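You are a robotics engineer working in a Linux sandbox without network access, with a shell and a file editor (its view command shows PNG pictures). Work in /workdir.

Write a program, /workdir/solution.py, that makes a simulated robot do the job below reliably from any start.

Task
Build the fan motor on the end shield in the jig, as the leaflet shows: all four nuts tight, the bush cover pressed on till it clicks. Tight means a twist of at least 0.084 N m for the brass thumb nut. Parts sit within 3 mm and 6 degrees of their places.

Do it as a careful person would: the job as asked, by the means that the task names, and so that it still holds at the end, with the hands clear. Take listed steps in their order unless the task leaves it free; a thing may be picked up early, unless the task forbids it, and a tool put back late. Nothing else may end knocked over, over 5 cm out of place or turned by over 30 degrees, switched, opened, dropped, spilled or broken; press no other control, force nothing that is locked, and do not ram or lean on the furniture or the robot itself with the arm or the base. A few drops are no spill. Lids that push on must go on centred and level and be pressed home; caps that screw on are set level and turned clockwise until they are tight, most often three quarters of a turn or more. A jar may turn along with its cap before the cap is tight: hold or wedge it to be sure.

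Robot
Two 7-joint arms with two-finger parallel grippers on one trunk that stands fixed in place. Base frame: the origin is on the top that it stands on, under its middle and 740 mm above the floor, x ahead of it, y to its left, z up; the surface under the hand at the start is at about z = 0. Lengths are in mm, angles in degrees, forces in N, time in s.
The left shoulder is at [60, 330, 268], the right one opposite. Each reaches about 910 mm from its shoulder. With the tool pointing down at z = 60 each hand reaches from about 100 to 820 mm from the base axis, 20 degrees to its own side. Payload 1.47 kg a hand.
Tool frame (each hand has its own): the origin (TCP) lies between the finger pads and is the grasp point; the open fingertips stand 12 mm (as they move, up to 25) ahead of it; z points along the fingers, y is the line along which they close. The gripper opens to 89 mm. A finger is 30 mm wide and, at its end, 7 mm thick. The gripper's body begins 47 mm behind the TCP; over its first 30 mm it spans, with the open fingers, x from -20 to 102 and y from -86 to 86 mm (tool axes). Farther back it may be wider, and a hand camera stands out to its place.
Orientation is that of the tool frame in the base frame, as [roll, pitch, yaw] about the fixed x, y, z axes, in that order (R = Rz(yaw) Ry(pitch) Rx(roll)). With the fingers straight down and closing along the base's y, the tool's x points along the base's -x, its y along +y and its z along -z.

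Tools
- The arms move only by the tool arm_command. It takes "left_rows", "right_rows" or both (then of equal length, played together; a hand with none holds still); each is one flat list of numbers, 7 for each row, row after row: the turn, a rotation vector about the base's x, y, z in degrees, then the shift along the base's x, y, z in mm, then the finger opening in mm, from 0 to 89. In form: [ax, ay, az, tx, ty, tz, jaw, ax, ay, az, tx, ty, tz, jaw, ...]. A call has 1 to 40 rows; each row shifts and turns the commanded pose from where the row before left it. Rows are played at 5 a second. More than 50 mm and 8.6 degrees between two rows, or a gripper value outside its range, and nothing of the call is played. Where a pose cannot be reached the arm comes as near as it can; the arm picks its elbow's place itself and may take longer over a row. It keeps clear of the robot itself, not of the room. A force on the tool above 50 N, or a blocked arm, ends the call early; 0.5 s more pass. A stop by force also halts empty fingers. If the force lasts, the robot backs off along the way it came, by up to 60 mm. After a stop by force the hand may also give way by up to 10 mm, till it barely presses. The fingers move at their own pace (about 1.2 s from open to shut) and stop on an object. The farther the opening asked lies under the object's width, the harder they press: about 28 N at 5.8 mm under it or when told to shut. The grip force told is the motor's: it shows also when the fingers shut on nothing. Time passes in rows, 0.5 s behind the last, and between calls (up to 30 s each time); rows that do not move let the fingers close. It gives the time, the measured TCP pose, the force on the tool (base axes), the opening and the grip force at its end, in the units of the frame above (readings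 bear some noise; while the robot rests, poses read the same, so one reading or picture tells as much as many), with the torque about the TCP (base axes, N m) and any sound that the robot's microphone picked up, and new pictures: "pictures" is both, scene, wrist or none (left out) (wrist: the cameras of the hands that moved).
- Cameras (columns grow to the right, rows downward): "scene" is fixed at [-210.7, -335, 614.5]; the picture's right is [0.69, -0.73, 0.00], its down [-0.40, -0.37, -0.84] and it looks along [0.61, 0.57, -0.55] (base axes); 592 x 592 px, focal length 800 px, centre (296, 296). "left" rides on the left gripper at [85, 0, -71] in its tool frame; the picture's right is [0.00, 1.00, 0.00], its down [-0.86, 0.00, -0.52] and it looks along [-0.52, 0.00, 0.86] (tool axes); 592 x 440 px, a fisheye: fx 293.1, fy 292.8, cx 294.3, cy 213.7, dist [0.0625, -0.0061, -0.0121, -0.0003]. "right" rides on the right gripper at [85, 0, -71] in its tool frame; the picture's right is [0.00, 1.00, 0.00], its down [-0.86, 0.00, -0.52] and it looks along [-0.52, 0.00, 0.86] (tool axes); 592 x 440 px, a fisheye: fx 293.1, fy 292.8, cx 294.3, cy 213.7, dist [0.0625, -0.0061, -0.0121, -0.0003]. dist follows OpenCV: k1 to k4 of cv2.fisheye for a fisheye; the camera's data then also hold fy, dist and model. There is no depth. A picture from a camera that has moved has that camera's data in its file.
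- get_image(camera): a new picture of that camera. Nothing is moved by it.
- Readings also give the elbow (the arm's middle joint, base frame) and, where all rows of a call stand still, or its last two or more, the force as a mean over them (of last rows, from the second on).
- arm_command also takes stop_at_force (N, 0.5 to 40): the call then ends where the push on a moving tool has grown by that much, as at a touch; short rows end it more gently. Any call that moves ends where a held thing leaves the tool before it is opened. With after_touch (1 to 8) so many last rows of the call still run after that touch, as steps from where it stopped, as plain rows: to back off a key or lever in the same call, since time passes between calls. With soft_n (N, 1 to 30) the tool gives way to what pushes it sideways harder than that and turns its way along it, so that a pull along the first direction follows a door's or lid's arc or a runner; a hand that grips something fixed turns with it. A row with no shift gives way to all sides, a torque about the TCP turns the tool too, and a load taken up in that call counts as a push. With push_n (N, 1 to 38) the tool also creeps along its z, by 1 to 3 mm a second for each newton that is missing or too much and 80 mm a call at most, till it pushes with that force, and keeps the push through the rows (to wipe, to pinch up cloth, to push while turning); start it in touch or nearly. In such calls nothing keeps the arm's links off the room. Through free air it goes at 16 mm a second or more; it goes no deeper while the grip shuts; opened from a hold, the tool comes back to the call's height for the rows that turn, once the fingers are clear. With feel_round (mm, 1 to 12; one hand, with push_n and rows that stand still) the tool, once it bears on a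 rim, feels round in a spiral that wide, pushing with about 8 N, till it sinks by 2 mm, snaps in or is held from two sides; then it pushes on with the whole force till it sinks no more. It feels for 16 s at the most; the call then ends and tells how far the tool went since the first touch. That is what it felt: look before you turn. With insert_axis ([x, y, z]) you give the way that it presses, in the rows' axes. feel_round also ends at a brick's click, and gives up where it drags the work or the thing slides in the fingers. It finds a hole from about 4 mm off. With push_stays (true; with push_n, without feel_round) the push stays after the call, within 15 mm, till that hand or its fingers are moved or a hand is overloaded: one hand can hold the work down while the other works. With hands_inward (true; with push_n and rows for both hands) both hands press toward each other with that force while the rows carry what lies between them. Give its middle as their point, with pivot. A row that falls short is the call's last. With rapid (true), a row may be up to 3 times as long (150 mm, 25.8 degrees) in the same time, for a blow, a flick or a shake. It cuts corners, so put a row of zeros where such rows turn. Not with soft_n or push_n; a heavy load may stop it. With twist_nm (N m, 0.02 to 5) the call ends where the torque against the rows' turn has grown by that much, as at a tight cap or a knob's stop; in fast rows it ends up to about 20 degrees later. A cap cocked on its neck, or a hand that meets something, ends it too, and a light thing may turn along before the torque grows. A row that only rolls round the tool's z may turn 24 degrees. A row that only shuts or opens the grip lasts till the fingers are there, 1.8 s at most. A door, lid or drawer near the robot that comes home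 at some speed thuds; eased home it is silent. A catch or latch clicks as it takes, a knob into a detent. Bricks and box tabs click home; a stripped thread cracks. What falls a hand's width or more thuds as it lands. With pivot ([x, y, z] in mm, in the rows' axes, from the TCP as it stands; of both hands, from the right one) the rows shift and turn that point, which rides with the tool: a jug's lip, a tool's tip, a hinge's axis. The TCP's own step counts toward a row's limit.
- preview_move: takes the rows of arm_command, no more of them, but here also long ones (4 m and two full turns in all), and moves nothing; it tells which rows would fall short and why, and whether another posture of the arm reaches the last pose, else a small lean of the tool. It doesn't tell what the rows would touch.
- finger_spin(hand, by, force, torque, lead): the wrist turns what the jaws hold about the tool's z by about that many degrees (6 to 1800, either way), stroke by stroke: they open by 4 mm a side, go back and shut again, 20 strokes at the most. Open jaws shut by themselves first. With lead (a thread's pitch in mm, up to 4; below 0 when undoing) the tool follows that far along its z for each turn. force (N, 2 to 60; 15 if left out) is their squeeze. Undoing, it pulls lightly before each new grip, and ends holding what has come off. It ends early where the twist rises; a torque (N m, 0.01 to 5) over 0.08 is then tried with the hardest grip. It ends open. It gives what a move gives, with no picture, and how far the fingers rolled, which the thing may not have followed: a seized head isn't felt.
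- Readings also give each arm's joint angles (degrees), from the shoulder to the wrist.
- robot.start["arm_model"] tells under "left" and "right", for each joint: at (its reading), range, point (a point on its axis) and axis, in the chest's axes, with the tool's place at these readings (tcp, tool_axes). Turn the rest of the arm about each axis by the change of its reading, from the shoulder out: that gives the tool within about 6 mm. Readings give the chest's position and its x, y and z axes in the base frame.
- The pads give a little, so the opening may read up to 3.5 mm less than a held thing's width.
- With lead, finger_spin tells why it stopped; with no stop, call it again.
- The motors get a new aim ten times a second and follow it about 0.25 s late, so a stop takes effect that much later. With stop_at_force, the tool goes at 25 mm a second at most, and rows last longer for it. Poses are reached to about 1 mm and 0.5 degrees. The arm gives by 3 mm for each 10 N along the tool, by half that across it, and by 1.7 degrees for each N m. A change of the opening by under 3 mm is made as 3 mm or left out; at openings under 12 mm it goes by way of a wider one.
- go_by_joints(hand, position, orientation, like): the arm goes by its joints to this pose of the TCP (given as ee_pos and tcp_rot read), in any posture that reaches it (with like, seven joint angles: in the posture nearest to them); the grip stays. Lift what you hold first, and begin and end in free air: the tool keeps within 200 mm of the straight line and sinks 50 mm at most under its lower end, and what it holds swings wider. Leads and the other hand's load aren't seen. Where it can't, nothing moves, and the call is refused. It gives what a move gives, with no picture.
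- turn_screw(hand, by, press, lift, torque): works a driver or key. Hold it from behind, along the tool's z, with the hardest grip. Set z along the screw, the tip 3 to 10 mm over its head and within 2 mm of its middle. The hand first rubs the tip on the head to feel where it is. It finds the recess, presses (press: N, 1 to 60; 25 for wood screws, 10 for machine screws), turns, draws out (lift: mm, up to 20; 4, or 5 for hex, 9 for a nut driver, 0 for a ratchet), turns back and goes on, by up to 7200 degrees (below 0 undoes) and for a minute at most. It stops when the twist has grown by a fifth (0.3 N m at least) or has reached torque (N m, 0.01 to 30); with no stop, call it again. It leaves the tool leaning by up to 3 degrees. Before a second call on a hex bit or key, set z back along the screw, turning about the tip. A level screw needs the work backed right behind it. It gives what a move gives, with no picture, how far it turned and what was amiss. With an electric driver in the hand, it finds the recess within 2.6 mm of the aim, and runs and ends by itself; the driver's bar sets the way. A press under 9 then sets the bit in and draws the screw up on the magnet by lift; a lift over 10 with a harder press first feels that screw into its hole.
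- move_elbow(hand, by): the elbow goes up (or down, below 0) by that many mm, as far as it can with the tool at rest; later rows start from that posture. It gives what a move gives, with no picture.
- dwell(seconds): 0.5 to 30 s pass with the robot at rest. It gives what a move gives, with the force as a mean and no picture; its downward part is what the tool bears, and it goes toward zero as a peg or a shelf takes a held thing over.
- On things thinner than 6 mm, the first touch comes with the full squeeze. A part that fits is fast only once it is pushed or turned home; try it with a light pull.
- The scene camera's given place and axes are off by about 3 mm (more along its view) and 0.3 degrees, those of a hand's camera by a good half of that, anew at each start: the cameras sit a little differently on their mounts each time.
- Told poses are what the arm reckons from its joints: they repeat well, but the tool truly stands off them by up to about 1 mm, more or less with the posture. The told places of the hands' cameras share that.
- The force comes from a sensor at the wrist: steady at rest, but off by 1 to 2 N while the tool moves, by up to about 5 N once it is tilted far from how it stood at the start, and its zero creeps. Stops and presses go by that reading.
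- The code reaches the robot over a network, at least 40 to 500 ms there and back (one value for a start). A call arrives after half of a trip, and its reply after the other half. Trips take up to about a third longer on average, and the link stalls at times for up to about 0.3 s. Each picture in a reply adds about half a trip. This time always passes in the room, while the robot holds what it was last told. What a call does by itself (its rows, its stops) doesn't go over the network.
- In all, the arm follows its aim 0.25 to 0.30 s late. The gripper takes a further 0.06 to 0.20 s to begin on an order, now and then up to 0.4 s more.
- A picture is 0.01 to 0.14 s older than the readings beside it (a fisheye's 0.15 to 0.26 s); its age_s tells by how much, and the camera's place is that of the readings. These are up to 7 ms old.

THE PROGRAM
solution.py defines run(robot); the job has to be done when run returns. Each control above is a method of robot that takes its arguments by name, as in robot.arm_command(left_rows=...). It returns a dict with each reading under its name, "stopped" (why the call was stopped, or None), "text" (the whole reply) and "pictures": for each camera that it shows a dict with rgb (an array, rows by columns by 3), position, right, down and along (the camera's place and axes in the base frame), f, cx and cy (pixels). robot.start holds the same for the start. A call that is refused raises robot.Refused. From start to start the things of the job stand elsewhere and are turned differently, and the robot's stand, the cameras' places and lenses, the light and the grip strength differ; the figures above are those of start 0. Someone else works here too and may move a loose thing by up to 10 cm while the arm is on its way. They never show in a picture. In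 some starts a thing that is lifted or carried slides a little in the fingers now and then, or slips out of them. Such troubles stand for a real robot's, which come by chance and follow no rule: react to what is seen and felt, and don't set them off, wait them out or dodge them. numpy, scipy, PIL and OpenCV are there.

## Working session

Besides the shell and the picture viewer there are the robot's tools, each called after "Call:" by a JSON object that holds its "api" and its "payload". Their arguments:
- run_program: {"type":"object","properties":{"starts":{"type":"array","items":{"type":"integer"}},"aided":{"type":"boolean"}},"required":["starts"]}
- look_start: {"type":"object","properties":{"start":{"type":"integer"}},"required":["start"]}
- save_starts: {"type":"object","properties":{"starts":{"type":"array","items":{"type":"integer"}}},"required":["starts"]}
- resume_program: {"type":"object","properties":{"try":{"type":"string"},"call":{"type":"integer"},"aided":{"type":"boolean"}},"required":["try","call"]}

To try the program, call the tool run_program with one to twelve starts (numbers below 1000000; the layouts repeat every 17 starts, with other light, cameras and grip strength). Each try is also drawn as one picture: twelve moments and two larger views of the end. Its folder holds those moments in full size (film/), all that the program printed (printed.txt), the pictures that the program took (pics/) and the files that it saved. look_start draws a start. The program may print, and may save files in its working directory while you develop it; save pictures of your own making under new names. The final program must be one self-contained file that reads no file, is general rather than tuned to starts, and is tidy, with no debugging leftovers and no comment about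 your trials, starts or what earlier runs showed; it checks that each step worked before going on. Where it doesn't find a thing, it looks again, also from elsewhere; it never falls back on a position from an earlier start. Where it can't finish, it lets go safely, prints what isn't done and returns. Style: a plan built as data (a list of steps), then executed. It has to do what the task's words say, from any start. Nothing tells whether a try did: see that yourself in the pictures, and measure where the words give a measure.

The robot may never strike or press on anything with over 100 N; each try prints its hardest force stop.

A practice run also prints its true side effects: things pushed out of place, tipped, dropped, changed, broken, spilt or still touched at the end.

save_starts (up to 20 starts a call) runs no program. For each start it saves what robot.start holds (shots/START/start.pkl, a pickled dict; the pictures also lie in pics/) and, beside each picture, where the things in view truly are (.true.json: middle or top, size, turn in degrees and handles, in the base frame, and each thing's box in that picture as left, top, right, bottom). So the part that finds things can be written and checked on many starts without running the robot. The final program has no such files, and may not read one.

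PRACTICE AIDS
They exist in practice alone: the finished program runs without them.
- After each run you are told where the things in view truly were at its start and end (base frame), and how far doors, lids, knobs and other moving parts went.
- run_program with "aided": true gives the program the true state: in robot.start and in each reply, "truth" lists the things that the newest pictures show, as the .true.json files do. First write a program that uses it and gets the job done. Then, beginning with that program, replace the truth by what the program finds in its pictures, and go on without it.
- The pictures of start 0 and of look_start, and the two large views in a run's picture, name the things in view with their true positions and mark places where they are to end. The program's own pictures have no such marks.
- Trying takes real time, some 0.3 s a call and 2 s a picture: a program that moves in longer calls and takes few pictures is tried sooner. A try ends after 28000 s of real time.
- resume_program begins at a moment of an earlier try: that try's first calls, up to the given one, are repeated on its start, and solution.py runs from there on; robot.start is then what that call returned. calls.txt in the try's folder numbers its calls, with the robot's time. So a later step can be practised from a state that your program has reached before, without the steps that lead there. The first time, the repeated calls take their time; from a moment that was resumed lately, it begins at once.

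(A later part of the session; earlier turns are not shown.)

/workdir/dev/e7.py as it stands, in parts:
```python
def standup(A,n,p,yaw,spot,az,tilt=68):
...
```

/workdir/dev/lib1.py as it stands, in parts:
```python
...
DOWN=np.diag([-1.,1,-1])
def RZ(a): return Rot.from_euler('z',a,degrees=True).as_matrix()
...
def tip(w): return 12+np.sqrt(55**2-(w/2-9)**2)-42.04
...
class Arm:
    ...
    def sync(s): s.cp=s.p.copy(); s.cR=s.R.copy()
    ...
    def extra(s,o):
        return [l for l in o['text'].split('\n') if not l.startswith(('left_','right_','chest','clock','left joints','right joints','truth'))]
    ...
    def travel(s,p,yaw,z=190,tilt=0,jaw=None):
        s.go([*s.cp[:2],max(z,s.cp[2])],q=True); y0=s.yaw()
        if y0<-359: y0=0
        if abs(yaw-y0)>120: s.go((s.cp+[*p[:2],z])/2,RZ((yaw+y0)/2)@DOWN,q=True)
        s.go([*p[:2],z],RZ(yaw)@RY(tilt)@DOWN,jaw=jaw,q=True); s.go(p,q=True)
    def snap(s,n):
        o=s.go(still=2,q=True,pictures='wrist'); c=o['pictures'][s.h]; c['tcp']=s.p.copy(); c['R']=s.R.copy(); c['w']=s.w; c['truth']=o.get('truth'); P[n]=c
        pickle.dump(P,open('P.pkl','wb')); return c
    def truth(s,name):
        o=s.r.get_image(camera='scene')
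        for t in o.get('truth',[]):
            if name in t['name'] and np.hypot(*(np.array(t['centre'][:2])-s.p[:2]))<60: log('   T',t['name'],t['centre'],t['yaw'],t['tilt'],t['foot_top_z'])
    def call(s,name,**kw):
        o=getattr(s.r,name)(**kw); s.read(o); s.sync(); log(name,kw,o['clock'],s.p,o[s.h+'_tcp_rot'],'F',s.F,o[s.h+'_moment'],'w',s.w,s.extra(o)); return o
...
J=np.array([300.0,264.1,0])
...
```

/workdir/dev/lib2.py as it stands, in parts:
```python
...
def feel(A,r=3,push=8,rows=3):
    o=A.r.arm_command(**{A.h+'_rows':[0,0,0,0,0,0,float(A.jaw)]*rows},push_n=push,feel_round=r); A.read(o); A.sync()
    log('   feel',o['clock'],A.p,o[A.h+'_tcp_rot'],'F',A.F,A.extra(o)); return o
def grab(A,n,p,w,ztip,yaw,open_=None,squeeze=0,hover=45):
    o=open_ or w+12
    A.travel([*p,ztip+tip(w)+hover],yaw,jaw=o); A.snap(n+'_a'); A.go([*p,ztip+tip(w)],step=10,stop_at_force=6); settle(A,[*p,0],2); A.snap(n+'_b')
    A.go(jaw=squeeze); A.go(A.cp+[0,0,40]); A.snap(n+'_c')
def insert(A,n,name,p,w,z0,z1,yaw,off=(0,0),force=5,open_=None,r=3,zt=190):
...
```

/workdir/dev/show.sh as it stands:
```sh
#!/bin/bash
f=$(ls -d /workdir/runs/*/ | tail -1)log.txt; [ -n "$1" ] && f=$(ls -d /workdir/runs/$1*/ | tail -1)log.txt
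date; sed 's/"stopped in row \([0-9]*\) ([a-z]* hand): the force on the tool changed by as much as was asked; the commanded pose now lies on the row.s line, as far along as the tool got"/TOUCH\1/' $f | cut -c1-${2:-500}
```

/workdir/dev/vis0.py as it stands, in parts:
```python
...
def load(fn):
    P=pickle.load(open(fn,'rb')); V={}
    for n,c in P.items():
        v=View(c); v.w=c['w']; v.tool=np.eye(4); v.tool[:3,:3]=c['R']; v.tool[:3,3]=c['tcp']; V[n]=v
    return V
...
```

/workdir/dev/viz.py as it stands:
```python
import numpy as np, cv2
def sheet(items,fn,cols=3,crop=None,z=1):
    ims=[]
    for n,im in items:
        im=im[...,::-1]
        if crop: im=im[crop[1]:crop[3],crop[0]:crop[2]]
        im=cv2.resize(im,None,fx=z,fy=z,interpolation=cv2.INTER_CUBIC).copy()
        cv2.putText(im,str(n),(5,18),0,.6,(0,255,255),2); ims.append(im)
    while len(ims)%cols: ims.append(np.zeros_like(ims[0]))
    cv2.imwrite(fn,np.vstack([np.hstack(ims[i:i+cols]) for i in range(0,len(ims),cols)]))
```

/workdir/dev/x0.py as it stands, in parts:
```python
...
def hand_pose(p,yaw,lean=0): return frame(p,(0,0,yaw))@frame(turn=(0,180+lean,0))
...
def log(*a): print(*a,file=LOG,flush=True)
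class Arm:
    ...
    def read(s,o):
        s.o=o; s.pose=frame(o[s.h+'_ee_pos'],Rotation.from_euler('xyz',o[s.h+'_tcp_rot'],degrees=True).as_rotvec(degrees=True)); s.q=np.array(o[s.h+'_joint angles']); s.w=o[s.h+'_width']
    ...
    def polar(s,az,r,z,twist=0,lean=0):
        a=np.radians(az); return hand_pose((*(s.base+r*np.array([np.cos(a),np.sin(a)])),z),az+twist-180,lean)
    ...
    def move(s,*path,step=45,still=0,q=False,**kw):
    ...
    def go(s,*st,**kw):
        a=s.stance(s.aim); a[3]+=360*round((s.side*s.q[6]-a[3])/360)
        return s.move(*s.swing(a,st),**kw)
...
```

```bash
cd /workdir; ls runs; tail -qn1 runs/*_start{17,18,19,20,21,22}/log.txt; cat runs/*_start17/log.txt runs/*_start18/log.txt | cut -c1-200; ls -l --time-style=full-iso runs/*_start{17,18,19,20,21,22}/log.txt
```

```text
002_start0
003_start0
004_start3
005_start0
006_start0
007_start0
008_start0
009_start0
010_start17
010_start18
010_start19
010_start20
010_start21
010_start22
real 48.748024225234985 2150.1232998371124
real 47.21682333946228 2150.121557712555
real 47.89512324333191 2151.9620299339294
real 46.50716686248779 2164.2454183101654
real 43.25057578086853 2165.25701546669
real 38.671393394470215 2151.9378666877747
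r 6.8 [ 15. 270. 330.   0.  15.] [ 0.1 -0.1 -0.3] [  1.8 -56.1   7.9 146.3   8.9  74.7  -9.2] [-154.1, -329.0, 474.9] []
l 14.2 [-15. 270. 330.   0.  15.] [-0.2 -0.4 -0.8] [  4.4 -55.8   6.4 146.4   7.2  74.4  -7.4] [-153.0, 340.9, 475.8] []
l 16.7 [-60. 330. 300.   0.  15.] [-0.4 -0.3 -0.2] [ 30.  -46.3  22.4 144.4  20.8  65.8 -18.6] [-104.1, 402.1, 505.9] []
l 19.3 [-15. 330. 300.   0.  15.] [-0.5  0.7  0.1] [  2.7 -43.2   9.2 145.3   8.6  62.6  -8. ] [-102.9, 329.1, 517.0] []
l 22.2 [ 35. 330. 300.   0.  15.] [-0.6  0.4 -0.4] [-26.4 -42.8  -6.7 145.4  -6.1  62.2   5.1] [-87.0, 263.9, 517.9] []
r 24.9 [ 60. 330. 300.   0.  15.] [-0.8 -0.1  0.1] [ 27.5 -47.2  24.  144.3  22.8  66.6 -20. ] [-112.0, -394.9, 502.0] []
r 27.5 [ 15. 330. 300.   0.  15.] [-0.1 -0.7  0.6] [  1.3 -43.1  10.3 145.    9.4  63.   -8.3] [-103.1, -324.0, 517.0] []
r 30.2 [-25. 330. 300.   0.  15.] [-0.5  0.1  0.2] [-22.8 -42.6  -1.7 145.5  -1.6  62.    1.4] [-88.0, -269.2, 519.0] []
l 34.0 [-30. 400. 200.   0.  -0.] [-0.2  1.2 -0.2] [  9.1 -12.2  19.8 133.9   4.8  57.7  -3.9] [44.1, 315.0, 565.1] []
l 35.9 [-30. 400. 200.  -0.  -0.] [ 0.1  0.7 -0.6] [  9.1 -12.1  19.9 133.9   4.8  57.6  -3.9] [44.0, 313.9, 564.9] []
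l 37.0 [-30. 400. 200.  -0.  -0.] [ 0.1  0.4 -0.6] [  9.1 -12.1  19.9 133.9   4.8  57.6  -3.9] [44.0, 313.9, 564.9] []
l 38.1 [-30. 400. 200.  -0.  -0.] [ 0.1  0.1 -0.6] [  9.1 -12.1  19.9 133.9   4.8  57.6  -3.9] [44.0, 313.9, 564.9] []
l 39.1 [-30. 399. 200.  -0.  -0.] [ 0.1 -0.2 -0.6] [  9.1 -12.1  19.9 133.9   4.8  57.6  -3.9] [44.0, 313.9, 564.9] []
l 40.3 [-30. 399. 200.  -0.  -0.] [-0.2  0.2 -0.5] [  9.1 -12.3  19.8 134.1   4.8  57.6  -4. ] [43.0, 314.9, 565.0] []
l 41.3 [-30. 399. 200.  -0.  -0.] [-0.1 -0.2 -0.4] [  9.1 -12.3  19.8 134.1   4.8  57.6  -4. ] [43.0, 314.9, 565.0] []
l 42.4 [-30. 399. 200.  -0.  -0.] [-0.1 -0.5 -0.4] [  9.1 -12.3  19.8 134.1   4.8  57.6  -4. ] [43.0, 314.9, 565.0] []
l 43.5 [-30. 399. 200.  -0.  -0.] [ 0.4 -0.1 -0.5] [  9.  -12.2  19.7 134.    4.8  57.6  -4.1] [44.0, 315.0, 565.0] []
l 44.5 [-30. 399. 200.  -0.  -0.] [ 0.3  0.1 -0.5] [  9.1 -12.2  19.7 134.    4.8  57.6  -4.1] [44.0, 315.0, 565.0] []
l 45.6 [-30. 399. 200.  -0.  -0.] [ 0.3  0.3 -0.5] [  9.1 -12.2  19.7 134.    4.8  57.6  -4.1] [44.0, 315.0, 565.0] []
l 46.7 [-30. 399. 200.  -0.  -0.] [-0.4 -0.1 -0.5] [  9.1 -12.3  19.8 134.1   4.8  57.6  -4. ] [42.9, 314.9, 565.0] []
l 47.9 [-30. 399. 200.  -0.  -0.] [-0.3  0.3 -0.5] [  9.1 -12.3  19.8 134.1   4.8  57.6  -4. ] [42.9, 314.9, 565.0] []
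l 49.0 [-30. 400. 200.  -0.  -0.] [ 0.5 -0.2 -0.5] [  9.1 -12.1  19.9 133.9   4.8  57.6  -3.9] [44.0, 314.0, 565.0] []
l 50.1 [-30. 400. 200.  -0.  -0.] [ 0.5  0.2 -0.6] [  9.1 -12.1  19.9 133.9   4.8  57.6  -3.9] [44.0, 314.0, 565.0] []
l 51.2 [-30. 400. 200.  -0.  -0.] [ 0.5  0.5 -0.6] [  9.1 -12.1  19.9 133.9   4.8  57.6  -3.9] [44.0, 314.0, 565.0] []
l 52.2 [-30. 400. 200.   0.  -0.] [-0.6 -0.  -0.5] [  9.2 -12.1  19.9 134.    4.8  57.6  -3.8] [44.0, 314.0, 565.0] []
real 48.748024225234985 2150.1232998371124
r 6.8 [ 15. 270. 330.   0.  15.] [-0.1 -0.3 -0.4] [-136.5   58.6  163.5  145.6  -19.1   77.9   19.8] [-92.1, -495.0, 464.0] []
l 13.1 [-15. 270. 330.   0.  15.] [0.5 0.1 0.7] [  1.7 -55.9   8.  146.1   8.9  74.8  -9.3] [-153.0, 329.0, 475.2] []
l 15.4 [-60. 330. 300.   0.  15.] [-0.2 -0.   0.7] [ 27.3 -47.2  24.  144.2  22.8  66.6 -20.1] [-112.2, 395.0, 501.8] []
l 17.9 [-15. 330. 300.   0.  15.] [-0.3  0.6  0.4] [  0.2 -43.4  11.2 145.1  10.2  62.9  -9.1] [-104.0, 320.0, 516.1] []
l 20.5 [ 35. 330. 300.   0.  15.] [-0.6  0.2  1. ] [-29.9 -42.4  -4.  145.   -3.5  62.5   3.1] [-80.0, 254.0, 520.0] []
r 23.0 [ 60. 330. 300.   0.  15.] [-0.4 -0.1 -0.4] [-91.8  45.7 159.1 144.5 -19.6  65.5  17.4] [73.1, -506.3, 508.0] []
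r 25.4 [ 15. 330. 300.   0.  15.] [-0.6 -0.1 -0.1] [-119.2   52.3  148.   143.5  -32.3   71.5   28.9] [-15.9, -521.9, 482.1] []
r 27.9 [-25. 330. 300.   0.  15.] [-0.1 -0.1 -0.2] [-145.1   60.4  141.2  142.1  -42.3   79.5   38.2] [-114.0, -491.1, 448.0] []
l 31.5 [-30. 400. 200.   0.  -0.] [0.3 1.8 0.7] [  5.2 -12.7  23.4 134.    5.9  57.8  -4.9] [41.2, 311.0, 563.8] []
l 34.1 [-30. 400. 200.   0.  -0.] [ 0.1 -0.2  0.5] [  5.3 -12.5  23.5 133.8   5.9  57.8  -4.6] [42.0, 310.9, 565.1] []
l 36.0 [-30. 400. 200.   0.  -0.] [ 0.4 -0.3  0.4] [  5.4 -12.5  23.5 133.8   5.8  57.7  -4.6] [42.1, 311.2, 565.0] []
l 37.9 [-30. 400. 200.   0.  -0.] [0.7 0.5 0.4] [  5.3 -12.4  23.4 133.8   5.8  57.7  -4.6] [41.9, 311.2, 565.1] []
l 39.8 [-30. 400. 200.   0.  -0.] [ 0.1 -0.   0.4] [  5.4 -12.5  23.4 133.8   5.9  57.8  -4.6] [42.0, 311.1, 565.0] []
l 41.6 [-30. 400. 200.   0.  -0.] [-0.  -0.3  1.6] [  5.5 -12.6  23.4 133.8   5.9  57.9  -4.6] [40.9, 311.0, 563.8] []
l 43.5 [-30. 400. 200.   0.  -0.] [-0.2 -0.3  0.6] [  5.5 -12.5  23.4 133.9   5.9  57.7  -4.6] [41.9, 311.0, 565.0] []
l 45.4 [-30. 400. 200.   0.  -0.] [ 0.1 -0.1  0.5] [  5.5 -12.4  23.4 133.7   5.8  57.8  -4.6] [41.9, 311.0, 565.0] []
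l 47.3 [-30. 400. 200.   0.  -0.] [-0.   0.1  0.9] [  5.5 -12.6  23.3 133.8   5.9  57.9  -4.6] [41.2, 310.9, 564.1] []
real 47.21682333946228 2150.121557712555
-rw-r--r-- 1 agent agent 3035 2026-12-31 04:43:18.869316390 +0000 runs/010_start17/log.txt
-rw-r--r-- 1 agent agent 2090 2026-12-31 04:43:17.335611003 +0000 runs/010_start18/log.txt
-rw-r--r-- 1 agent agent 2581 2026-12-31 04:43:19.855135035 +0000 runs/010_start19/log.txt
-rw-r--r-- 1 agent agent 2076 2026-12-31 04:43:30.750387968 +0000 runs/010_start20/log.txt
-rw-r--r-- 1 agent agent 2907 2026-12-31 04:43:28.505725213 +0000 runs/010_start21/log.txt
-rw-r--r-- 1 agent agent 2909 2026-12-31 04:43:10.607508946 +0000 runs/010_start22/log.txt
```

```bash
cd /workdir; python - <<'EOF'
import pickle,sys
sys.path.insert(0,'dev')
from viz import sheet
it=[]
for s in (18,21):
    P=pickle.load(open(f'runs/010_start{s}/P.pkl','rb'))
    it+=[(f'{s}{n}',P[n]['rgb']) for n in P if n not in('J','model')]
sheet(it,'dev/a.png',3,z=1)
EOF
```

```text
(no output)
```

View /workdir/dev/a.png

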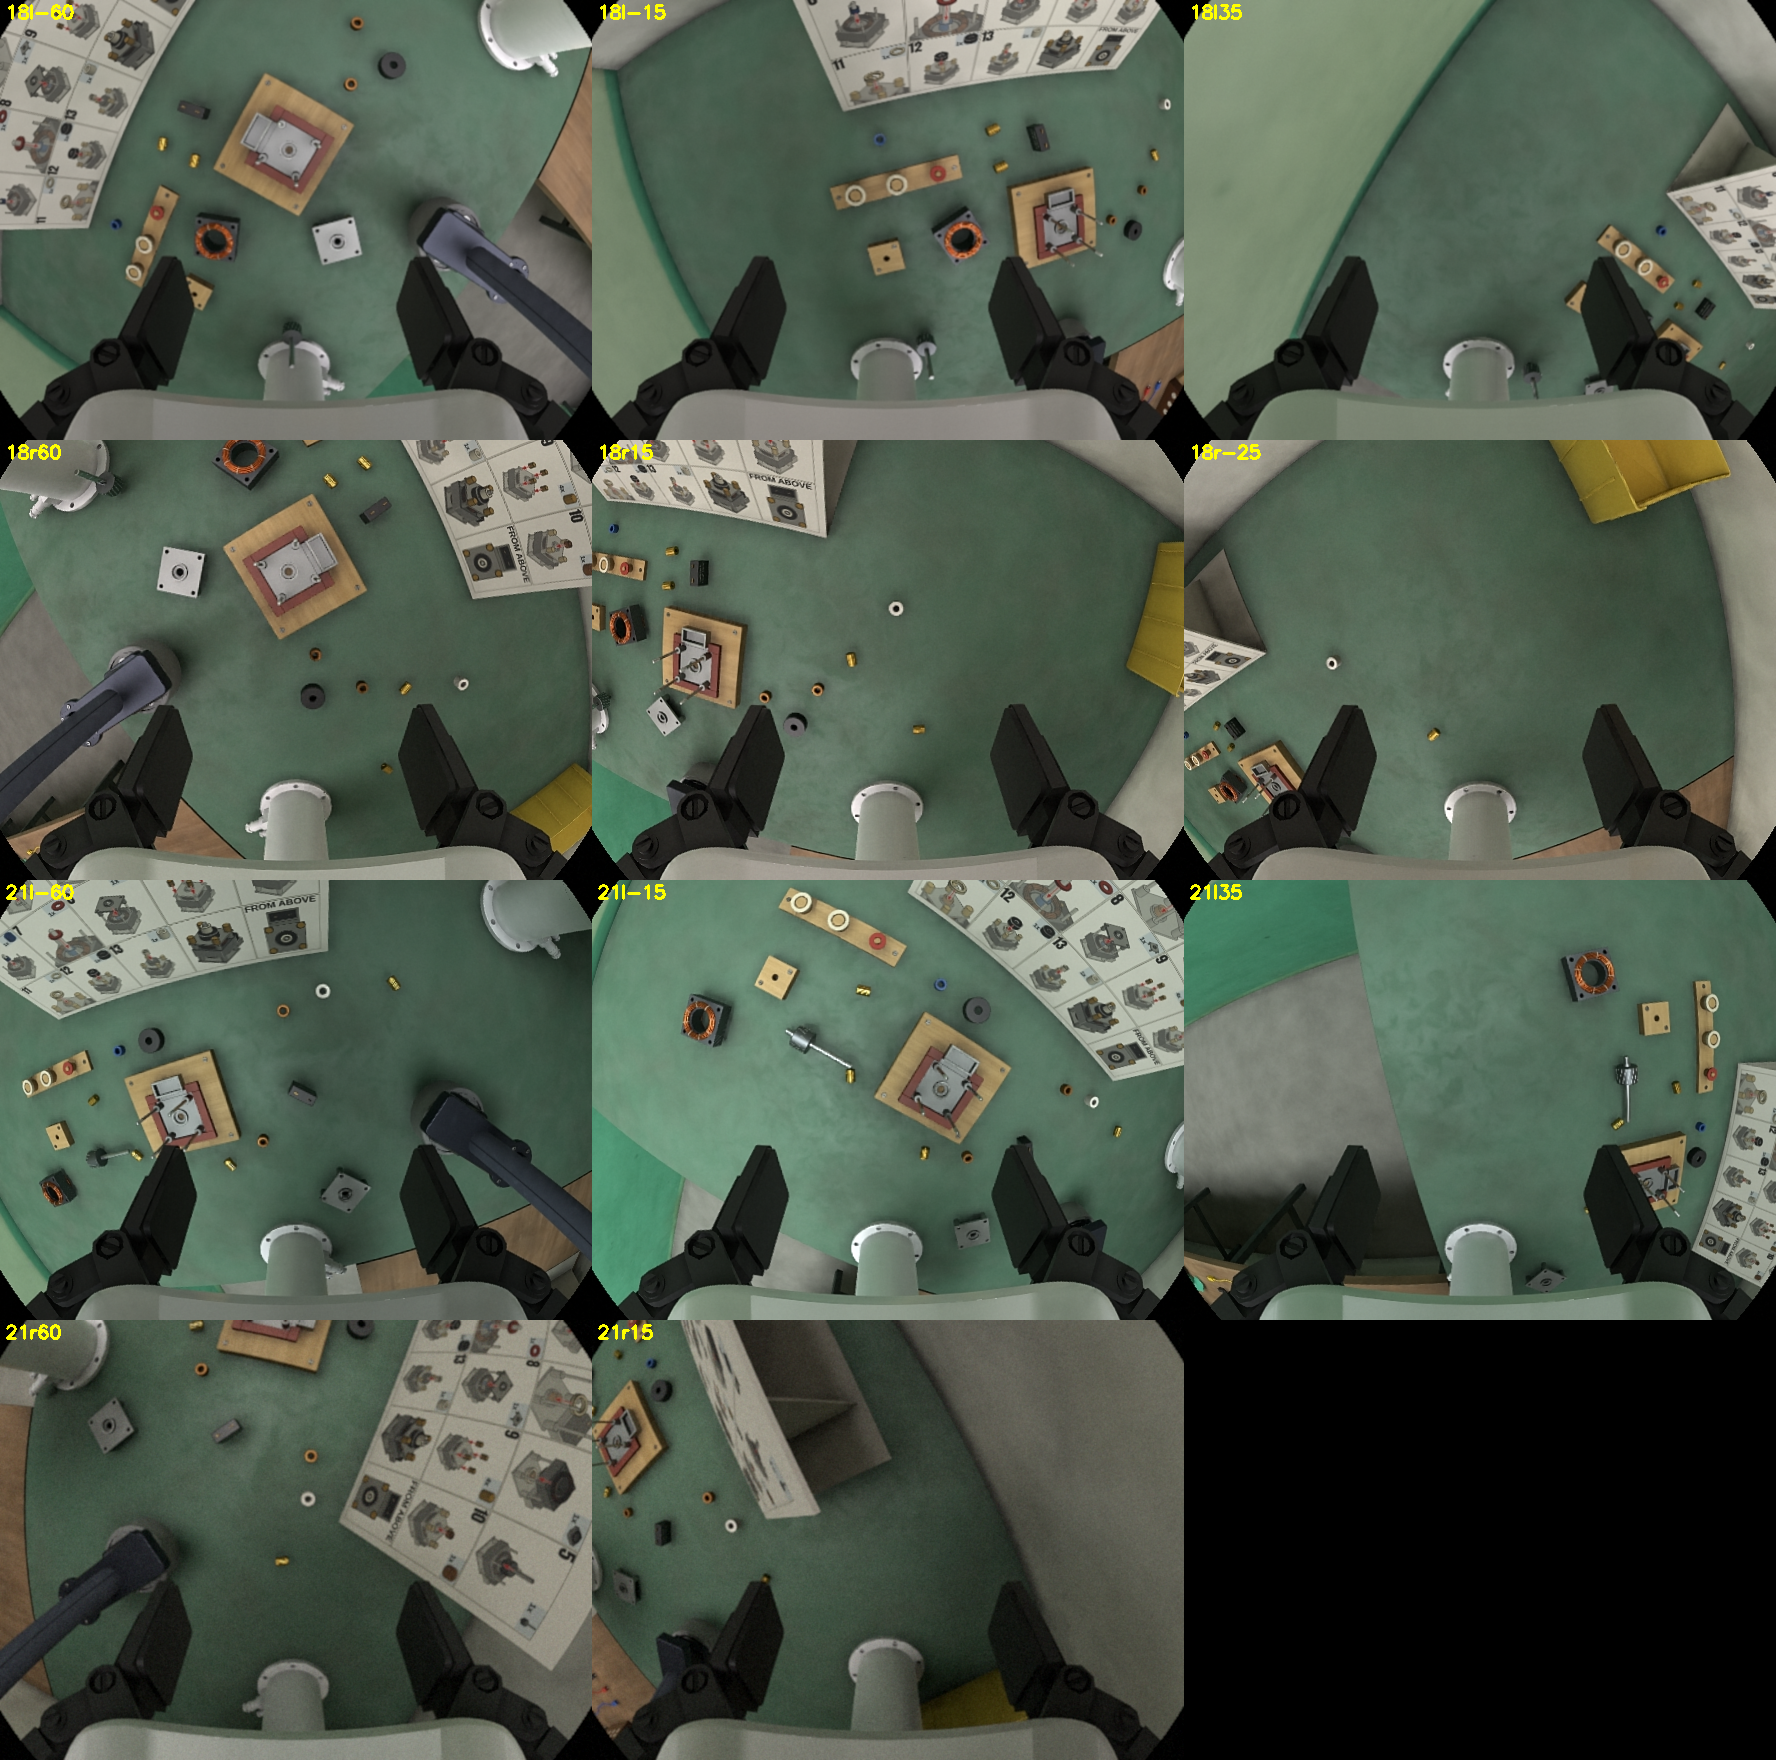

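```bash
cd /workdir; cat > dev/e9.py <<'EOF'
import re
def prev(A,path,step=45):
    rows=A.rows(path,step=step,ang=30); t=A.r.preview_move(**{A.h+'_rows':rows[:40].ravel().tolist()})['text']; return t,len(rows)
def row(a,b,j=30):
    return list(Rotation.from_matrix(b[:3,:3]@a[:3,:3].T).as_rotvec(degrees=True))+list(b[:3,3]-a[:3,3])+[j]
def prv(A,poses):
    poses=[A.aim]+poses; return A.r.preview_move(**{A.h+'_rows':[float(x) for a,b in zip(poses,poses[1:]) for x in row(a,b)]})['text']
def home(A,az,r=330,z=300):
    T=A.polar(az,r,z); o=A.r.go_by_joints(hand=A.h,position=T[:3,3].tolist(),orientation=Rotation.from_matrix(T[:3,:3]).as_euler('xyz',degrees=True).tolist(),like=[-A.side*az,-25,0,135,0,70,0]); A.read(o); A.aim=A.pose
    log('home',o['clock'],A.q); A.move(T,q=True)
def run(robot):
    L,R=Arm(robot,'left'),Arm(robot,'right')
    home(R,-30); home(L,-20)
    log('pole',prv(L,[hand_pose((150,100,300),-220),hand_pose((50,30,300),-270),hand_pose((-20,0,300),-270),hand_pose((-60,0,300),-270)]))
    log('bracket',prv(L,[hand_pose((150,100,300),-220),hand_pose((50,0,300),-270)]+[hand_pose((50,0,z),-270) for z in (200,160,140,130,120,110,100)]))
    for az in (-20,90):
        for tw in (0,45,90,135,-90):
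            out=[]
            for lean,z in ((0,35),(0,110),(0,250)):
                rs=list(range(260,100,-10))
                t=prv(L,[L.polar(az/2-10,330,300,tw/2),L.polar(az,300,300,tw),L.polar(az,270,z,tw,lean)]+[L.polar(az,r,z,tw,lean) for r in rs])
                m=re.search(r'row (\d+)[^(]*\(([^;)]*)',t); out.append((rs[int(m[1])-4] if int(m[1])>3 else 'early',m[2][:30]) if m else t[:30])
            log('inner',az,tw,out)
    for lean in (-10,-20,-30):
        rs=list(range(260,80,-10))
        t=prv(L,[L.polar(-20,270,35,0,lean)]+[L.polar(-20,r,35,0,lean) for r in rs]); log('lean',lean,t[:260])
    for z in (35,150,250):
        rs=list(range(600,830,10))
        t=prv(L,[L.polar(-20,500,z)]+[L.polar(-20,r,z) for r in rs]); log('outer',z,t[:160])
    for r,tw in ((450,45),(450,60),(450,75),(380,60),(520,60),(450,-60),(520,-85)):
        az=-50 if tw>0 else -60
        L.go(az,r,170,tw,0,q=True); L.go(az,r,170,tw,68); L.go(az,r,130,tw,68,q=True); L.go(az,r,170,tw,0); 
        if abs(L.q[2])>35: L.go(az,330,300,0,0,q=True); home(L,-40)
EOF
cat dev/x0.py dev/e9.py > solution.py
```

```text
(no output)
```

Call:
{"api": "run_program", "payload": {"starts": [0], "aided": true}}

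```text
start 0: the program ran to its end; ended at 98 s after 73 calls; force stops 0; side effects: none; picture: runs/011_start0/film.png
truly, at the start (base frame, mm): bronze bush middle [481.0, 313.0, 7.0], turned 42.0 degrees; felt oil ring middle [420.0, 539.0, 23.0], turned -90.0 degrees; bronze bush middle [218.0, 439.0, 7.0], turned -13.0 degrees; felt oil ring middle [420.0, 484.0, 23.0], turned -90.0 degrees; wound stator middle [295.0, 611.0, 21.0], turned -144.0 degrees; cage rotor middle [201.0, 354.0, 50.0], turned -20.0 degrees; blue spacer middle [472.0, 206.0, 6.0], turned 69.0 degrees; red fibre washer middle [420.0, 429.0, 22.0], turned -90.0 degrees; front end shield middle [356.0, 47.0, 13.0], turned 53.0 degrees; white shaft collar middle [365.0, 139.0, 8.0], turned 116.0 degrees; box capacitor middle [362.0, 429.0, 16.0], turned -116.0 degrees; brass thumb nut middle [435.0, -57.0, 7.0], turned 103.0 degrees; brass thumb nut middle [231.0, -35.0, 7.0], turned 96.0 degrees; brass thumb nut middle [286.0, 140.0, 7.0], turned 2.0 degrees; brass thumb nut middle [83.0, 137.0, 7.0], turned -33.0 degrees; black bush cover middle [174.0, 169.0, 8.0], turned -139.0 degrees
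truly, at the end (base frame, mm): bronze bush middle [481.0, 313.0, 7.0], turned 42.0 degrees; felt oil ring middle [420.0, 539.0, 23.0], turned -90.0 degrees; bronze bush middle [218.0, 439.0, 7.0], turned -13.0 degrees; felt oil ring middle [420.0, 484.0, 23.0], turned -90.0 degrees; wound stator middle [295.0, 611.0, 21.0], turned -144.0 degrees; cage rotor middle [201.0, 354.0, 50.0], turned -20.0 degrees; blue spacer middle [472.0, 206.0, 6.0], turned 69.0 degrees; red fibre washer middle [420.0, 429.0, 22.0], turned -90.0 degrees; front end shield middle [356.0, 47.0, 13.0], turned 53.0 degrees; white shaft collar middle [365.0, 139.0, 8.0], turned 116.0 degrees; box capacitor middle [362.0, 429.0, 16.0], turned -116.0 degrees; brass thumb nut middle [435.0, -57.0, 7.0], turned 103.0 degrees; brass thumb nut middle [231.0, -35.0, 7.0], turned 96.0 degrees; brass thumb nut middle [286.0, 140.0, 7.0], turned 2.0 degrees; brass thumb nut middle [83.0, 137.0, 7.0], turned -33.0 degrees; black bush cover middle [174.0, 169.0, 8.0], turned -139.0 degrees
```

```bash
cd /workdir; dev/show.sh 011 700
```

```text
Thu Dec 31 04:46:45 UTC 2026
home 3.8 [-28.  -29.3  -1.6 132.4  -0.9  76.8   1. ]
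home 9.1 [ 18.5 -29.3   1.2 132.5   0.5  76.7  -0.5]
pole left hand would fall short: row 3, 4 (row 3: the arm would meet the robot's body; short by 55.0 mm and 0.0 degrees; no clear posture reaches the last pose from here)
bracket left hand would fall short: row 3, 4, 5, 6, 7, 8, 9 (row 3: the arm would meet the robot's body; short by 48.0 mm and 0.0 degrees; no clear posture reaches the last pose from here)
inner -20 0 [(170, 'row 13: joint 4 at its end (1 '), (120, 'row 18: joint 2, 4 at its end '), 'every row is in reach']
inner -20 45 [(170, 'row 13: joint 4 at its end (1 '), (120, 'row 18: joint 2, 4 at its end '), 'every row is in reach']
inner -20 90 [(170, 'row 13: joint 4 at its end (1 '), (160, 'row 14: the arm would meet the'), (130, 'row 17: the arm would meet the')]
inner -20 135 [(180, 'row 12: the arm would meet the'), (130, 'row 17: joint 4, 7 at its end '), 'every row is in reach']
inner -20 -90 [(160, 'row 14: joint 4 at its end (1 '), (150, 'row 15: the arm would meet the'), (140, 'row 16: the arm would meet the')]
inner 90 0 [(170, 'row 13: joint 4 at its end (1 '), (120, 'row 18: joint 2, 4 at its end '), 'every row is in reach']
inner 90 45 [(170, 'row 13: joint 4 at its end (1 '), (120, 'row 18: joint 2, 4 at its end '), 'every row is in reach']
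inner 90 90 [(170, 'row 13: joint 4 at its end (1 '), (150, 'row 15: the arm would meet the'), (140, 'row 16: the arm would meet the')]
inner 90 135 [(190, 'row 11: the arm would meet the'), (130, 'row 17: joint 4, 7 at its end '), (120, 'row 18: the arm would meet the')]
inner 90 -90 [(170, 'row 13: joint 4 at its end (1 '), (150, 'row 15: the arm would meet the'), (140, 'row 16: the arm would meet the')]
lean -10 left hand would fall short: row 15, 16, 17, 18, 19 (row 15: the arm would meet the robot's body; short by 4.0 mm and 0.0 degrees; no clear posture reaches the last pose from here; it does with the tool turned by [5.0, 14.0, 0.0] degrees about the base axes)
lean -20 left hand would fall short: row 19 (row 19: the arm would meet the robot's body; short by 6.0 mm and 0.0 degrees; no clear posture reaches the last pose from here; it does with the tool turned by [-6.0, 13.0, 4.0] degrees about the base axes)
lean -30 every row is in reach
outer 35 left hand would fall short: row 15, 16, 17, 18, 19, 20, 21, 22, 23, 24 (row 15: the arm is stretched; short by 5.0 mm and 0.0 degrees; no clear posture reaches 
outer 150 left hand would fall short: row 14, 15, 16, 17, 18, 19, 20, 21, 22, 23, 24 (row 14: the arm is stretched; short by 8.0 mm and 0.0 degrees; no clear posture reac
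outer 250 left hand would fall short: row 11, 12, 13, 14, 15, 16, 17, 18, 19, 20, 21, 22, 23, 24 (row 11: the arm is stretched; short by 7.0 mm and 0.0 degrees; no clear 
l 33.0 [-50. 450. 170.  45.  68.] [0.5 0.7 1.4] [ 15.6  -4.1  56.4 148.7 -94.8  56.4 143.8] [56.1, 285.8, 561.9] []
l 37.8 [-50. 450. 170.  45.  -0.] [-0.6 -0.5 -0.5] [ 19.5   0.4  30.7 126.7  -0.4  53.   45.3] [95.0, 289.0, 561.0] []
l 42.0 [-50. 450. 170.  60.  68.] [-0.6 -0.3  0.4] [ 28.    9.2  50.4 138.8 -83.2  76.6 143.3] [111.9, 257.0, 552.1] []
l 46.0 [-50. 450. 170.  60.  -0.] [-0.3  0.  -0.2] [ 13.6   0.2  36.4 126.8   0.   52.9  60. ] [95.1, 290.1, 561.0] []
home 50.2 [ 39.3 -29.1   0.5 132.3   0.2  77.   -0.2]
l 56.9 [-50. 450. 170.  75.  68.] [-0.7 -0.3  0.5] [ 52.3  16.7  27.7 126.3 -70.6  87.2 144. ] [119.0, 213.0, 535.1] []
l 60.8 [-50. 450. 170.  75.  -0.] [ 0.2 -0.4  0.7] [ 29.6   0.3  20.6 126.5  -0.5  53.3  75.3] [95.2, 289.0, 561.0] []
l 65.1 [-50. 380. 170.  60.  68.] [-0.5 -0.4  0.2] [ -0.6 -32.   80.9 153.  -54.9  46.5 132.9] [-88.0, 277.1, 521.0] []
l 69.2 [-50. 380. 170.  60.  -0.] [-0.1 -0.4  0.1] [ 31.  -13.5  18.5 140.6   5.2  52.4  55.5] [34.1, 325.9, 565.2] []
l 73.7 [-50. 520. 170.  60.  68.] [-0.6  0.2 -0.4] [ 56.3  16.5  17.6 126.  -84.5  72.6 139.3] [120.1, 212.0, 535.1] []
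l 77.8 [-50. 520. 170.  60.  -0.] [-0.5  0.  -0.8] [ 28.5  13.6  23.2 111.2  -6.5  56.1  64.4] [152.2, 256.8, 540.8] []
l 85.0 [-60. 450. 170. -60.  68.] [-0.9  0.1 -0.5] [  15.5    6.6   18.   138.9   78.5   68.9 -142.7] [135.8, 292.0, 552.9] []
l 89.0 [-60. 450. 170. -60.  -0.] [ 0.1  0.4 -1.4] [ 28.    0.3  31.9 126.9   0.   52.8 -60.2] [87.9, 284.1, 560.9] []
l 93.8 [-60. 520. 170. -85.  68.] [-0.3 -0.8 -1.6] [   0.7   38.2   43.   105.5   42.5   72.5 -127.2] [270.9, 291.9, 474.9] []
l 97.8 [-60. 520. 170. -85.  -0.] [-0.6 -0.3 -1.1] [ 32.   14.6  30.2 111.   -8.7  56.4 -78.8] [146.1, 245.0, 540.1] []
```

```bash
cd /workdir; cat > dev/e10.py <<'EOF'
exec(open('/dev/null').read())
def push(A,n,rows=6):
    o=A.r.arm_command(**{A.h+'_rows':[0,0,0,0,0,0,float(A.jaw)]*rows},push_n=n); A.read(o); A.sync()
    log('   push',n,o['clock'],A.p,'tip',round(A.p[2]-tip(A.w),1),'F',A.F,A.w,A.extra(o),[k for k in o if not k.startswith(('left','right'))]); return o
def run(robot):
    L=Arm(robot,'left')
    t=standup(L,'n1',(231,-35),96-360,(440,-10),-72); log(t)
    assert t['tilt']<20
    grab(L,'nut',t['centre'][:2],13,7,-180)
    p=J[:2]+[.3,0]+[-23,-23]
    L.travel([*p,96+7+25+3],-180,z=200)
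    L.go([*p,85+7+25],step=1,stop_at_force=4); log('nut bottom',L.p[2]-32); L.truth('nut')
    if L.p[2]-32>90: feel(L,2.5,6); log('nut bottom',L.p[2]-32); L.truth('nut')
    for k in range(3):
        o=L.call('finger_spin',hand='left',by=1800,lead=.7,torque=.12); log(o['stopped'],[k for k in o if not k.startswith(('left','right'))],o['left_joint angles']); L.truth('nut')
        if 'stopped:' in o['text']: break
    L.jaw=21; L.go(jaw=0); L.snap('nut_g')
    o=L.r.arm_command(left_rows=[0,0,-2,0,0,0,0]*20,twist_nm=.12); L.read(o); L.sync(); log(o['left_tcp_rot'],o['left_moment'],L.extra(o)); L.truth('nut')
    L.go(jaw=21); L.go(L.cp+[0,0,60])
    L.go(L.cp,RZ(-180)@DOWN) if abs(L.o['left_joint angles'][6])<100 else L.call('go_by_joints',hand='left',position=[330,230,220],orientation=[180,0,0],like=[20,-25,0,135,0,70,0])
    grab(L,'bush2',(218,439),16,6.5,-150)
    insert(L,'bush2','bronze',J,16,127+6.5,85.5+6.5,-180,off=(1.3,0),zt=210)
    grab(L,'felt2',(420,539),27,20.5,-90,squeeze=25.5)
    insert(L,'felt2','felt',J,27,127.5,89.5,-180,off=(.5,0),open_=32,zt=210)
    L.go([*J[:2],100+25],jaw=19,step=20); L.go([*J[:2],90+25],step=1,stop_at_force=3); log('felt top',L.p[2]-25); L.go([*J[:2],170])
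    grab(L,'cover',(174,169),34,8,-220)
    p=J[:2]+[.5,0]
    L.travel([*p,127+8+24.4+25],-180,z=210); L.snap('cover_d'); L.go([*p,127+8+24.4+3],step=10,stop_at_force=4)
    L.go([*p,85+8+24.4-2],step=2,stop_at_force=5); log('cover bottom',L.p[2]-32.4); L.truth('cover')
    for n in (10,20,30,38):
        o=push(L,n); L.truth('cover')
        if 'click' in o['text']: break
    L.go(jaw=42); L.go([*L.cp[:2],200],step=15); L.truth('cover')
    grab(L,'collar',(365,139),18,8,-200)
    insert(L,'collar','collar',J,18,127+8,101.5+8,-180,off=(1.3,0),zt=210)
    L.truth('')
EOF
sed -i 1d dev/e10.py
python - <<'EOF'
s=open('/workdir/dev/e7.py').read(); s=s[:s.index('def run')]
open('/workdir/solution.py','w').write(''.join(open('/workdir/dev/'+f).read() for f in('base.py','lib1.py','lib2.py'))+s+open('/workdir/dev/e10.py').read())
EOF
sed -i 's/(440,-10),-72/(460,10),-39-25/' solution.py
```

```text
(no output)
```

Call:
{"api": "resume_program", "payload": {"try": "007_start0", "call": 203, "aided": true}}

```text
start 0: the program ran to its end; ended at 866 s after 156 calls; force stops 0; side effects: none; picture: runs/012_start0/film.png
truly, at the start (base frame, mm): bronze bush middle [481.0, 313.0, 7.0], turned 42.0 degrees; felt oil ring middle [420.0, 539.0, 23.0], turned -90.0 degrees; bronze bush middle [218.0, 439.0, 7.0], turned -13.0 degrees; felt oil ring middle [420.0, 484.0, 23.0], turned -90.0 degrees; wound stator middle [295.0, 611.0, 21.0], turned -144.0 degrees; cage rotor middle [201.0, 354.0, 50.0], turned -20.0 degrees; blue spacer middle [472.0, 206.0, 6.0], turned 69.0 degrees; red fibre washer middle [420.0, 429.0, 22.0], turned -90.0 degrees; front end shield middle [356.0, 47.0, 13.0], turned 53.0 degrees; white shaft collar middle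 [365.0, 139.0, 8.0], turned 116.0 degrees; box capacitor middle [362.0, 429.0, 16.0], turned -116.0 degrees; brass thumb nut middle [435.0, -57.0, 7.0], turned 103.0 degrees; brass thumb nut middle [231.0, -35.0, 7.0], turned 96.0 degrees; brass thumb nut middle [286.0, 140.0, 7.0], turned 2.0 degrees; brass thumb nut middle [83.0, 137.0, 7.0], turned -33.0 degrees; black bush cover middle [174.0, 169.0, 8.0], turned -139.0 degrees
truly, at the end (base frame, mm): wound stator middle [301.0, 263.0, 52.0], turned -180.0 degrees; cage rotor middle [301.0, 264.0, 77.0], turned -9.0 degrees; front end shield middle [300.0, 264.0, 77.0], turned 0.0 degrees; white shaft collar middle [301.0, 264.0, 109.0], turned 135.0 degrees; box capacitor middle [346.0, 264.0, 40.0], turned -90.0 degrees; brass thumb nut middle [435.0, -57.0, 7.0], turned 103.0 degrees; brass thumb nut middle [277.0, 241.0, 92.0], turned -168.0 degrees; brass thumb nut middle [286.0, 140.0, 7.0], turned 2.0 degrees; brass thumb nut middle [83.0, 137.0, 7.0], turned -33.0 degrees; black bush cover middle [300.0, 264.0, 92.0], turned -105.0 degrees; rear end shield middle [314.0, 264.0, 58.0], turned -90.0 degrees; fan motor leaflet middle [619.0, 250.0, 133.0], turned -93.0 degrees; parts bin middle [580.0, -480.0, 63.0], turned -88.0 degrees
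```

```bash
cd /workdir; dev/show.sh 012 600 | grep -v -e settle -e 'w [0-9.]* [0-9.]* \[\]$'
```

```text
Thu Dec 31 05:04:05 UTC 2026
held [-10.78722969   0.32551553  18.7994605 ]
[121.4, 53.9, -63.5, 129.0, -46.7, 30.6, 134.2] [-30.0, 91.8, 422.0]
l 469.8 [447.4   5.5  23. ] err [ 0.3 -0.5  4. ] 0.2 F [1.2 1.3 0.2] w 12.7 28.1 [TOUCH8]
nut z [460.34913037   9.49184331   9.9790469 ]
   T brass thumb nut [460.0, 10.0, 10.0] -159.0 22 [0.0, 21.0]
   T brass thumb nut [456.0, 9.0, 9.0] -159.0 0 [0.0, 17.0]
{'name': 'brass thumb nut', 'centre': [456.0, 9.0, 9.0], 'size': [13.0, 13.0, 17.0], 'yaw': -159.0, 'tilt': 0, 'foot_top_z': [0.0, 17.0]}
l 510.6 [277.3 241.1 117. ] err [-1.  -0.   2.6] 0.1 F [-0.2  0.5  0.3] w 12.7 28.4 [TOUCH13]
nut bottom 87.6
   T brass thumb nut [277.0, 241.0, 97.0] -160.0 0 [88.0, 105.0]
finger_spin {'hand': 'left', 'by': 1800, 'lead': 0.7, 'torque': 0.12} 574.0 [277.1 240.8 117.4] [179.4, 0.9, 129.4] F [ 0.6  0.3 -0.3] [-0.05, 0.09, 0.01] w 20.0 ['fingers rolled: 1130.0', 'strokes: 7']
None ['stopped', 'text', 'clock', 'chest position', 'chest axes', 'fingers rolled', 'strokes', 'truth', 'pictures'] [63.7, -56.3, -46.5, 169.0, -42.8, 63.4, -175.3]
   T brass thumb nut [277.0, 241.0, 94.0] 148.0 0 [86.0, 103.0]
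finger_spin {'hand': 'left', 'by': 1800, 'lead': 0.7, 'torque': 0.12} 634.9 [276.7 241.4 115.4] [180.0, 0.8, 129.2] F [ 0.7  0.6 -0.6] [-0.11, 0.1, 0.01] w 20.0 ['fingers rolled: 900.0', 'strokes: 6']
None ['stopped', 'text', 'clock', 'chest position', 'chest axes', 'fingers rolled', 'strokes', 'truth', 'pictures'] [64.7, -56.8, -48.3, 168.9, -43.8, 63.8, -175.3]
   T brass thumb nut [277.0, 241.0, 93.0] -35.0 0 [84.0, 101.0]
finger_spin {'hand': 'left', 'by': 1800, 'lead': 0.7, 'torque': 0.12} 659.6 [277.1 242.  114.7] [-179.6, -0.3, -123.7] F [ 0.4  0.7 -0.3] [-0.11, 0.06, 0.0] w 20.0 ['fingers rolled: 107.0', 'strokes: 3', 'stopped: the twist at the wrist rose to the torque asked for']
the twist at the wrist rose to the torque asked for ['stopped', 'text', 'clock', 'chest position', 'chest axes', 'fingers rolled', 'strokes', 'truth', 'pictures'] [42.2, -44.3, -24.2, 170.9, -20.7, 52.3, -86.5]
   T brass thumb nut [277.0, 241.0, 92.0] -168.0 0 [84.0, 101.0]
[-179.7, -0.3, -124.5] [-0.09, 0.08, -0.08] ['stopped in row 2 (left hand): the torque grew by the amount asked; the commanded pose is now the measured one']
   T brass thumb nut [277.0, 241.0, 92.0] -168.0 0 [84.0, 101.0]
l 710.8 [300.9 264.1 114. ] err [0.3 0.4 4.9] 0.2 F [0.7 0.5 0.3] w 15.6 28.0 [TOUCH23]
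   tip z 93.9 touch 133.5 wanted 92.0
   T bronze bush [301.0, 264.0, 94.0] -43.0 0 [88.0, 101.0]
   T bronze bush [301.0, 264.0, 94.0] -43.0 0 [88.0, 101.0]
l 736.0 [420.7 539.7  85.3] err [-0.3 -0.9 -9. ] 0.2 F [ 0.6  1.  -0.4] w 26.0 1.4 ['stopped in row 1 (left hand): the held thing left the tool; the commanded pose is now the measured one']
l 757.0 [300.2 263.4 111.3] err [0.9 0.9 2.5] 0.2 F [ 0.5  0.5 -0.6] w 26.0 0.8 [TOUCH22]
   tip z 89.0 touch 127.5 wanted 89.5
   T felt oil ring [301.0, 264.0, 92.0] 173.0 0 [89.0, 95.0]
   T felt oil ring [301.0, 264.0, 92.0] 175.0 0 [89.0, 95.0]
l 769.3 [300.  264.1 115. ] err [-0.1 -0.2  5. ] 0.0 F [0.1 0.8 1. ] w 18.9 0.0 [TOUCH8]
felt top 95.0
l 802.2 [300.5 264.1 115.4] err [ 0.3 -0.8 27.1] 0.1 F [ 0.5  0.6 -0.8] w 34.1 28.3 [TOUCH13]
cover bottom 110.1
   T black bush cover [301.0, 263.0, 119.0] -99.0 0 [110.0, 127.0]
   push 10 805.0 [300.5 263.7 118.9] tip 94.5 F [-0.6  1.1  5.2] 34.1 [] ['stopped', 'text', 'clock', 'chest position', 'chest axes', 'truth', 'pictures']
   T black bush cover [300.0, 263.0, 95.0] -99.0 0 [86.0, 103.0]
   push 20 807.9 [301.8 263.3 115.5] tip 91.1 F [-3.9  3.  18.6] 33.5 [] ['stopped', 'text', 'clock', 'chest position', 'chest axes', 'truth', 'pictures']
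   T black bush cover [301.0, 263.0, 93.0] -103.0 0 [85.0, 102.0]
   push 30 810.8 [302.6 263.6 110.7] tip 86.3 F [-7.6  5.9 29. ] 33.1 ['heard: snap'] ['stopped', 'text', 'clock', 'chest position', 'chest axes', 'heard', 'truth', 'pictures']
   T black bush cover [300.0, 264.0, 92.0] -105.0 0 [84.0, 101.0]
   push 38 813.6 [303.4 263.4 108.6] tip 84.2 F [-7.5  7.  35.4] 33.1 [] ['stopped', 'text', 'clock', 'chest position', 'chest axes', 'truth', 'pictures']
   T black bush cover [301.0, 263.0, 92.0] -105.0 0 [84.0, 101.0]
   T black bush cover [300.0, 264.0, 92.0] -105.0 0 [84.0, 101.0]
l 857.9 [301.  264.  131.5] err [0.4 0.1 2.1] 0.2 F [0.8 0.4 0. ] w 17.2 27.6 [TOUCH16]
   tip z 108.6 touch 135 wanted 109.5
   T white shaft collar [301.0, 264.0, 109.0] 135.0 0 [101.0, 117.0]
   T white shaft collar [301.0, 264.0, 109.0] 135.0 0 [101.0, 117.0]
   T wound stator [301.0, 263.0, 52.0] -180.0 0 [31.0, 73.0]
   T cage rotor [301.0, 264.0, 77.0] -9.0 1 [27.0, 126.0]
   T front end shield [300.0, 264.0, 77.0] 0.0 0 [64.0, 89.0]
   T white shaft collar [301.0, 264.0, 109.0] 135.0 0 [101.0, 117.0]
   T box capacitor [346.0, 264.0, 40.0] -90.0 0 [24.0, 55.0]
   T brass thumb nut [277.0, 241.0, 92.0] -168.0 0 [84.0, 101.0]
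   T black bush cover [300.0, 264.0, 92.0] -105.0 0 [84.0, 101.0]
   T rear end shield [314.0, 264.0, 58.0] -90.0 0 [20.0, 95.0]
```

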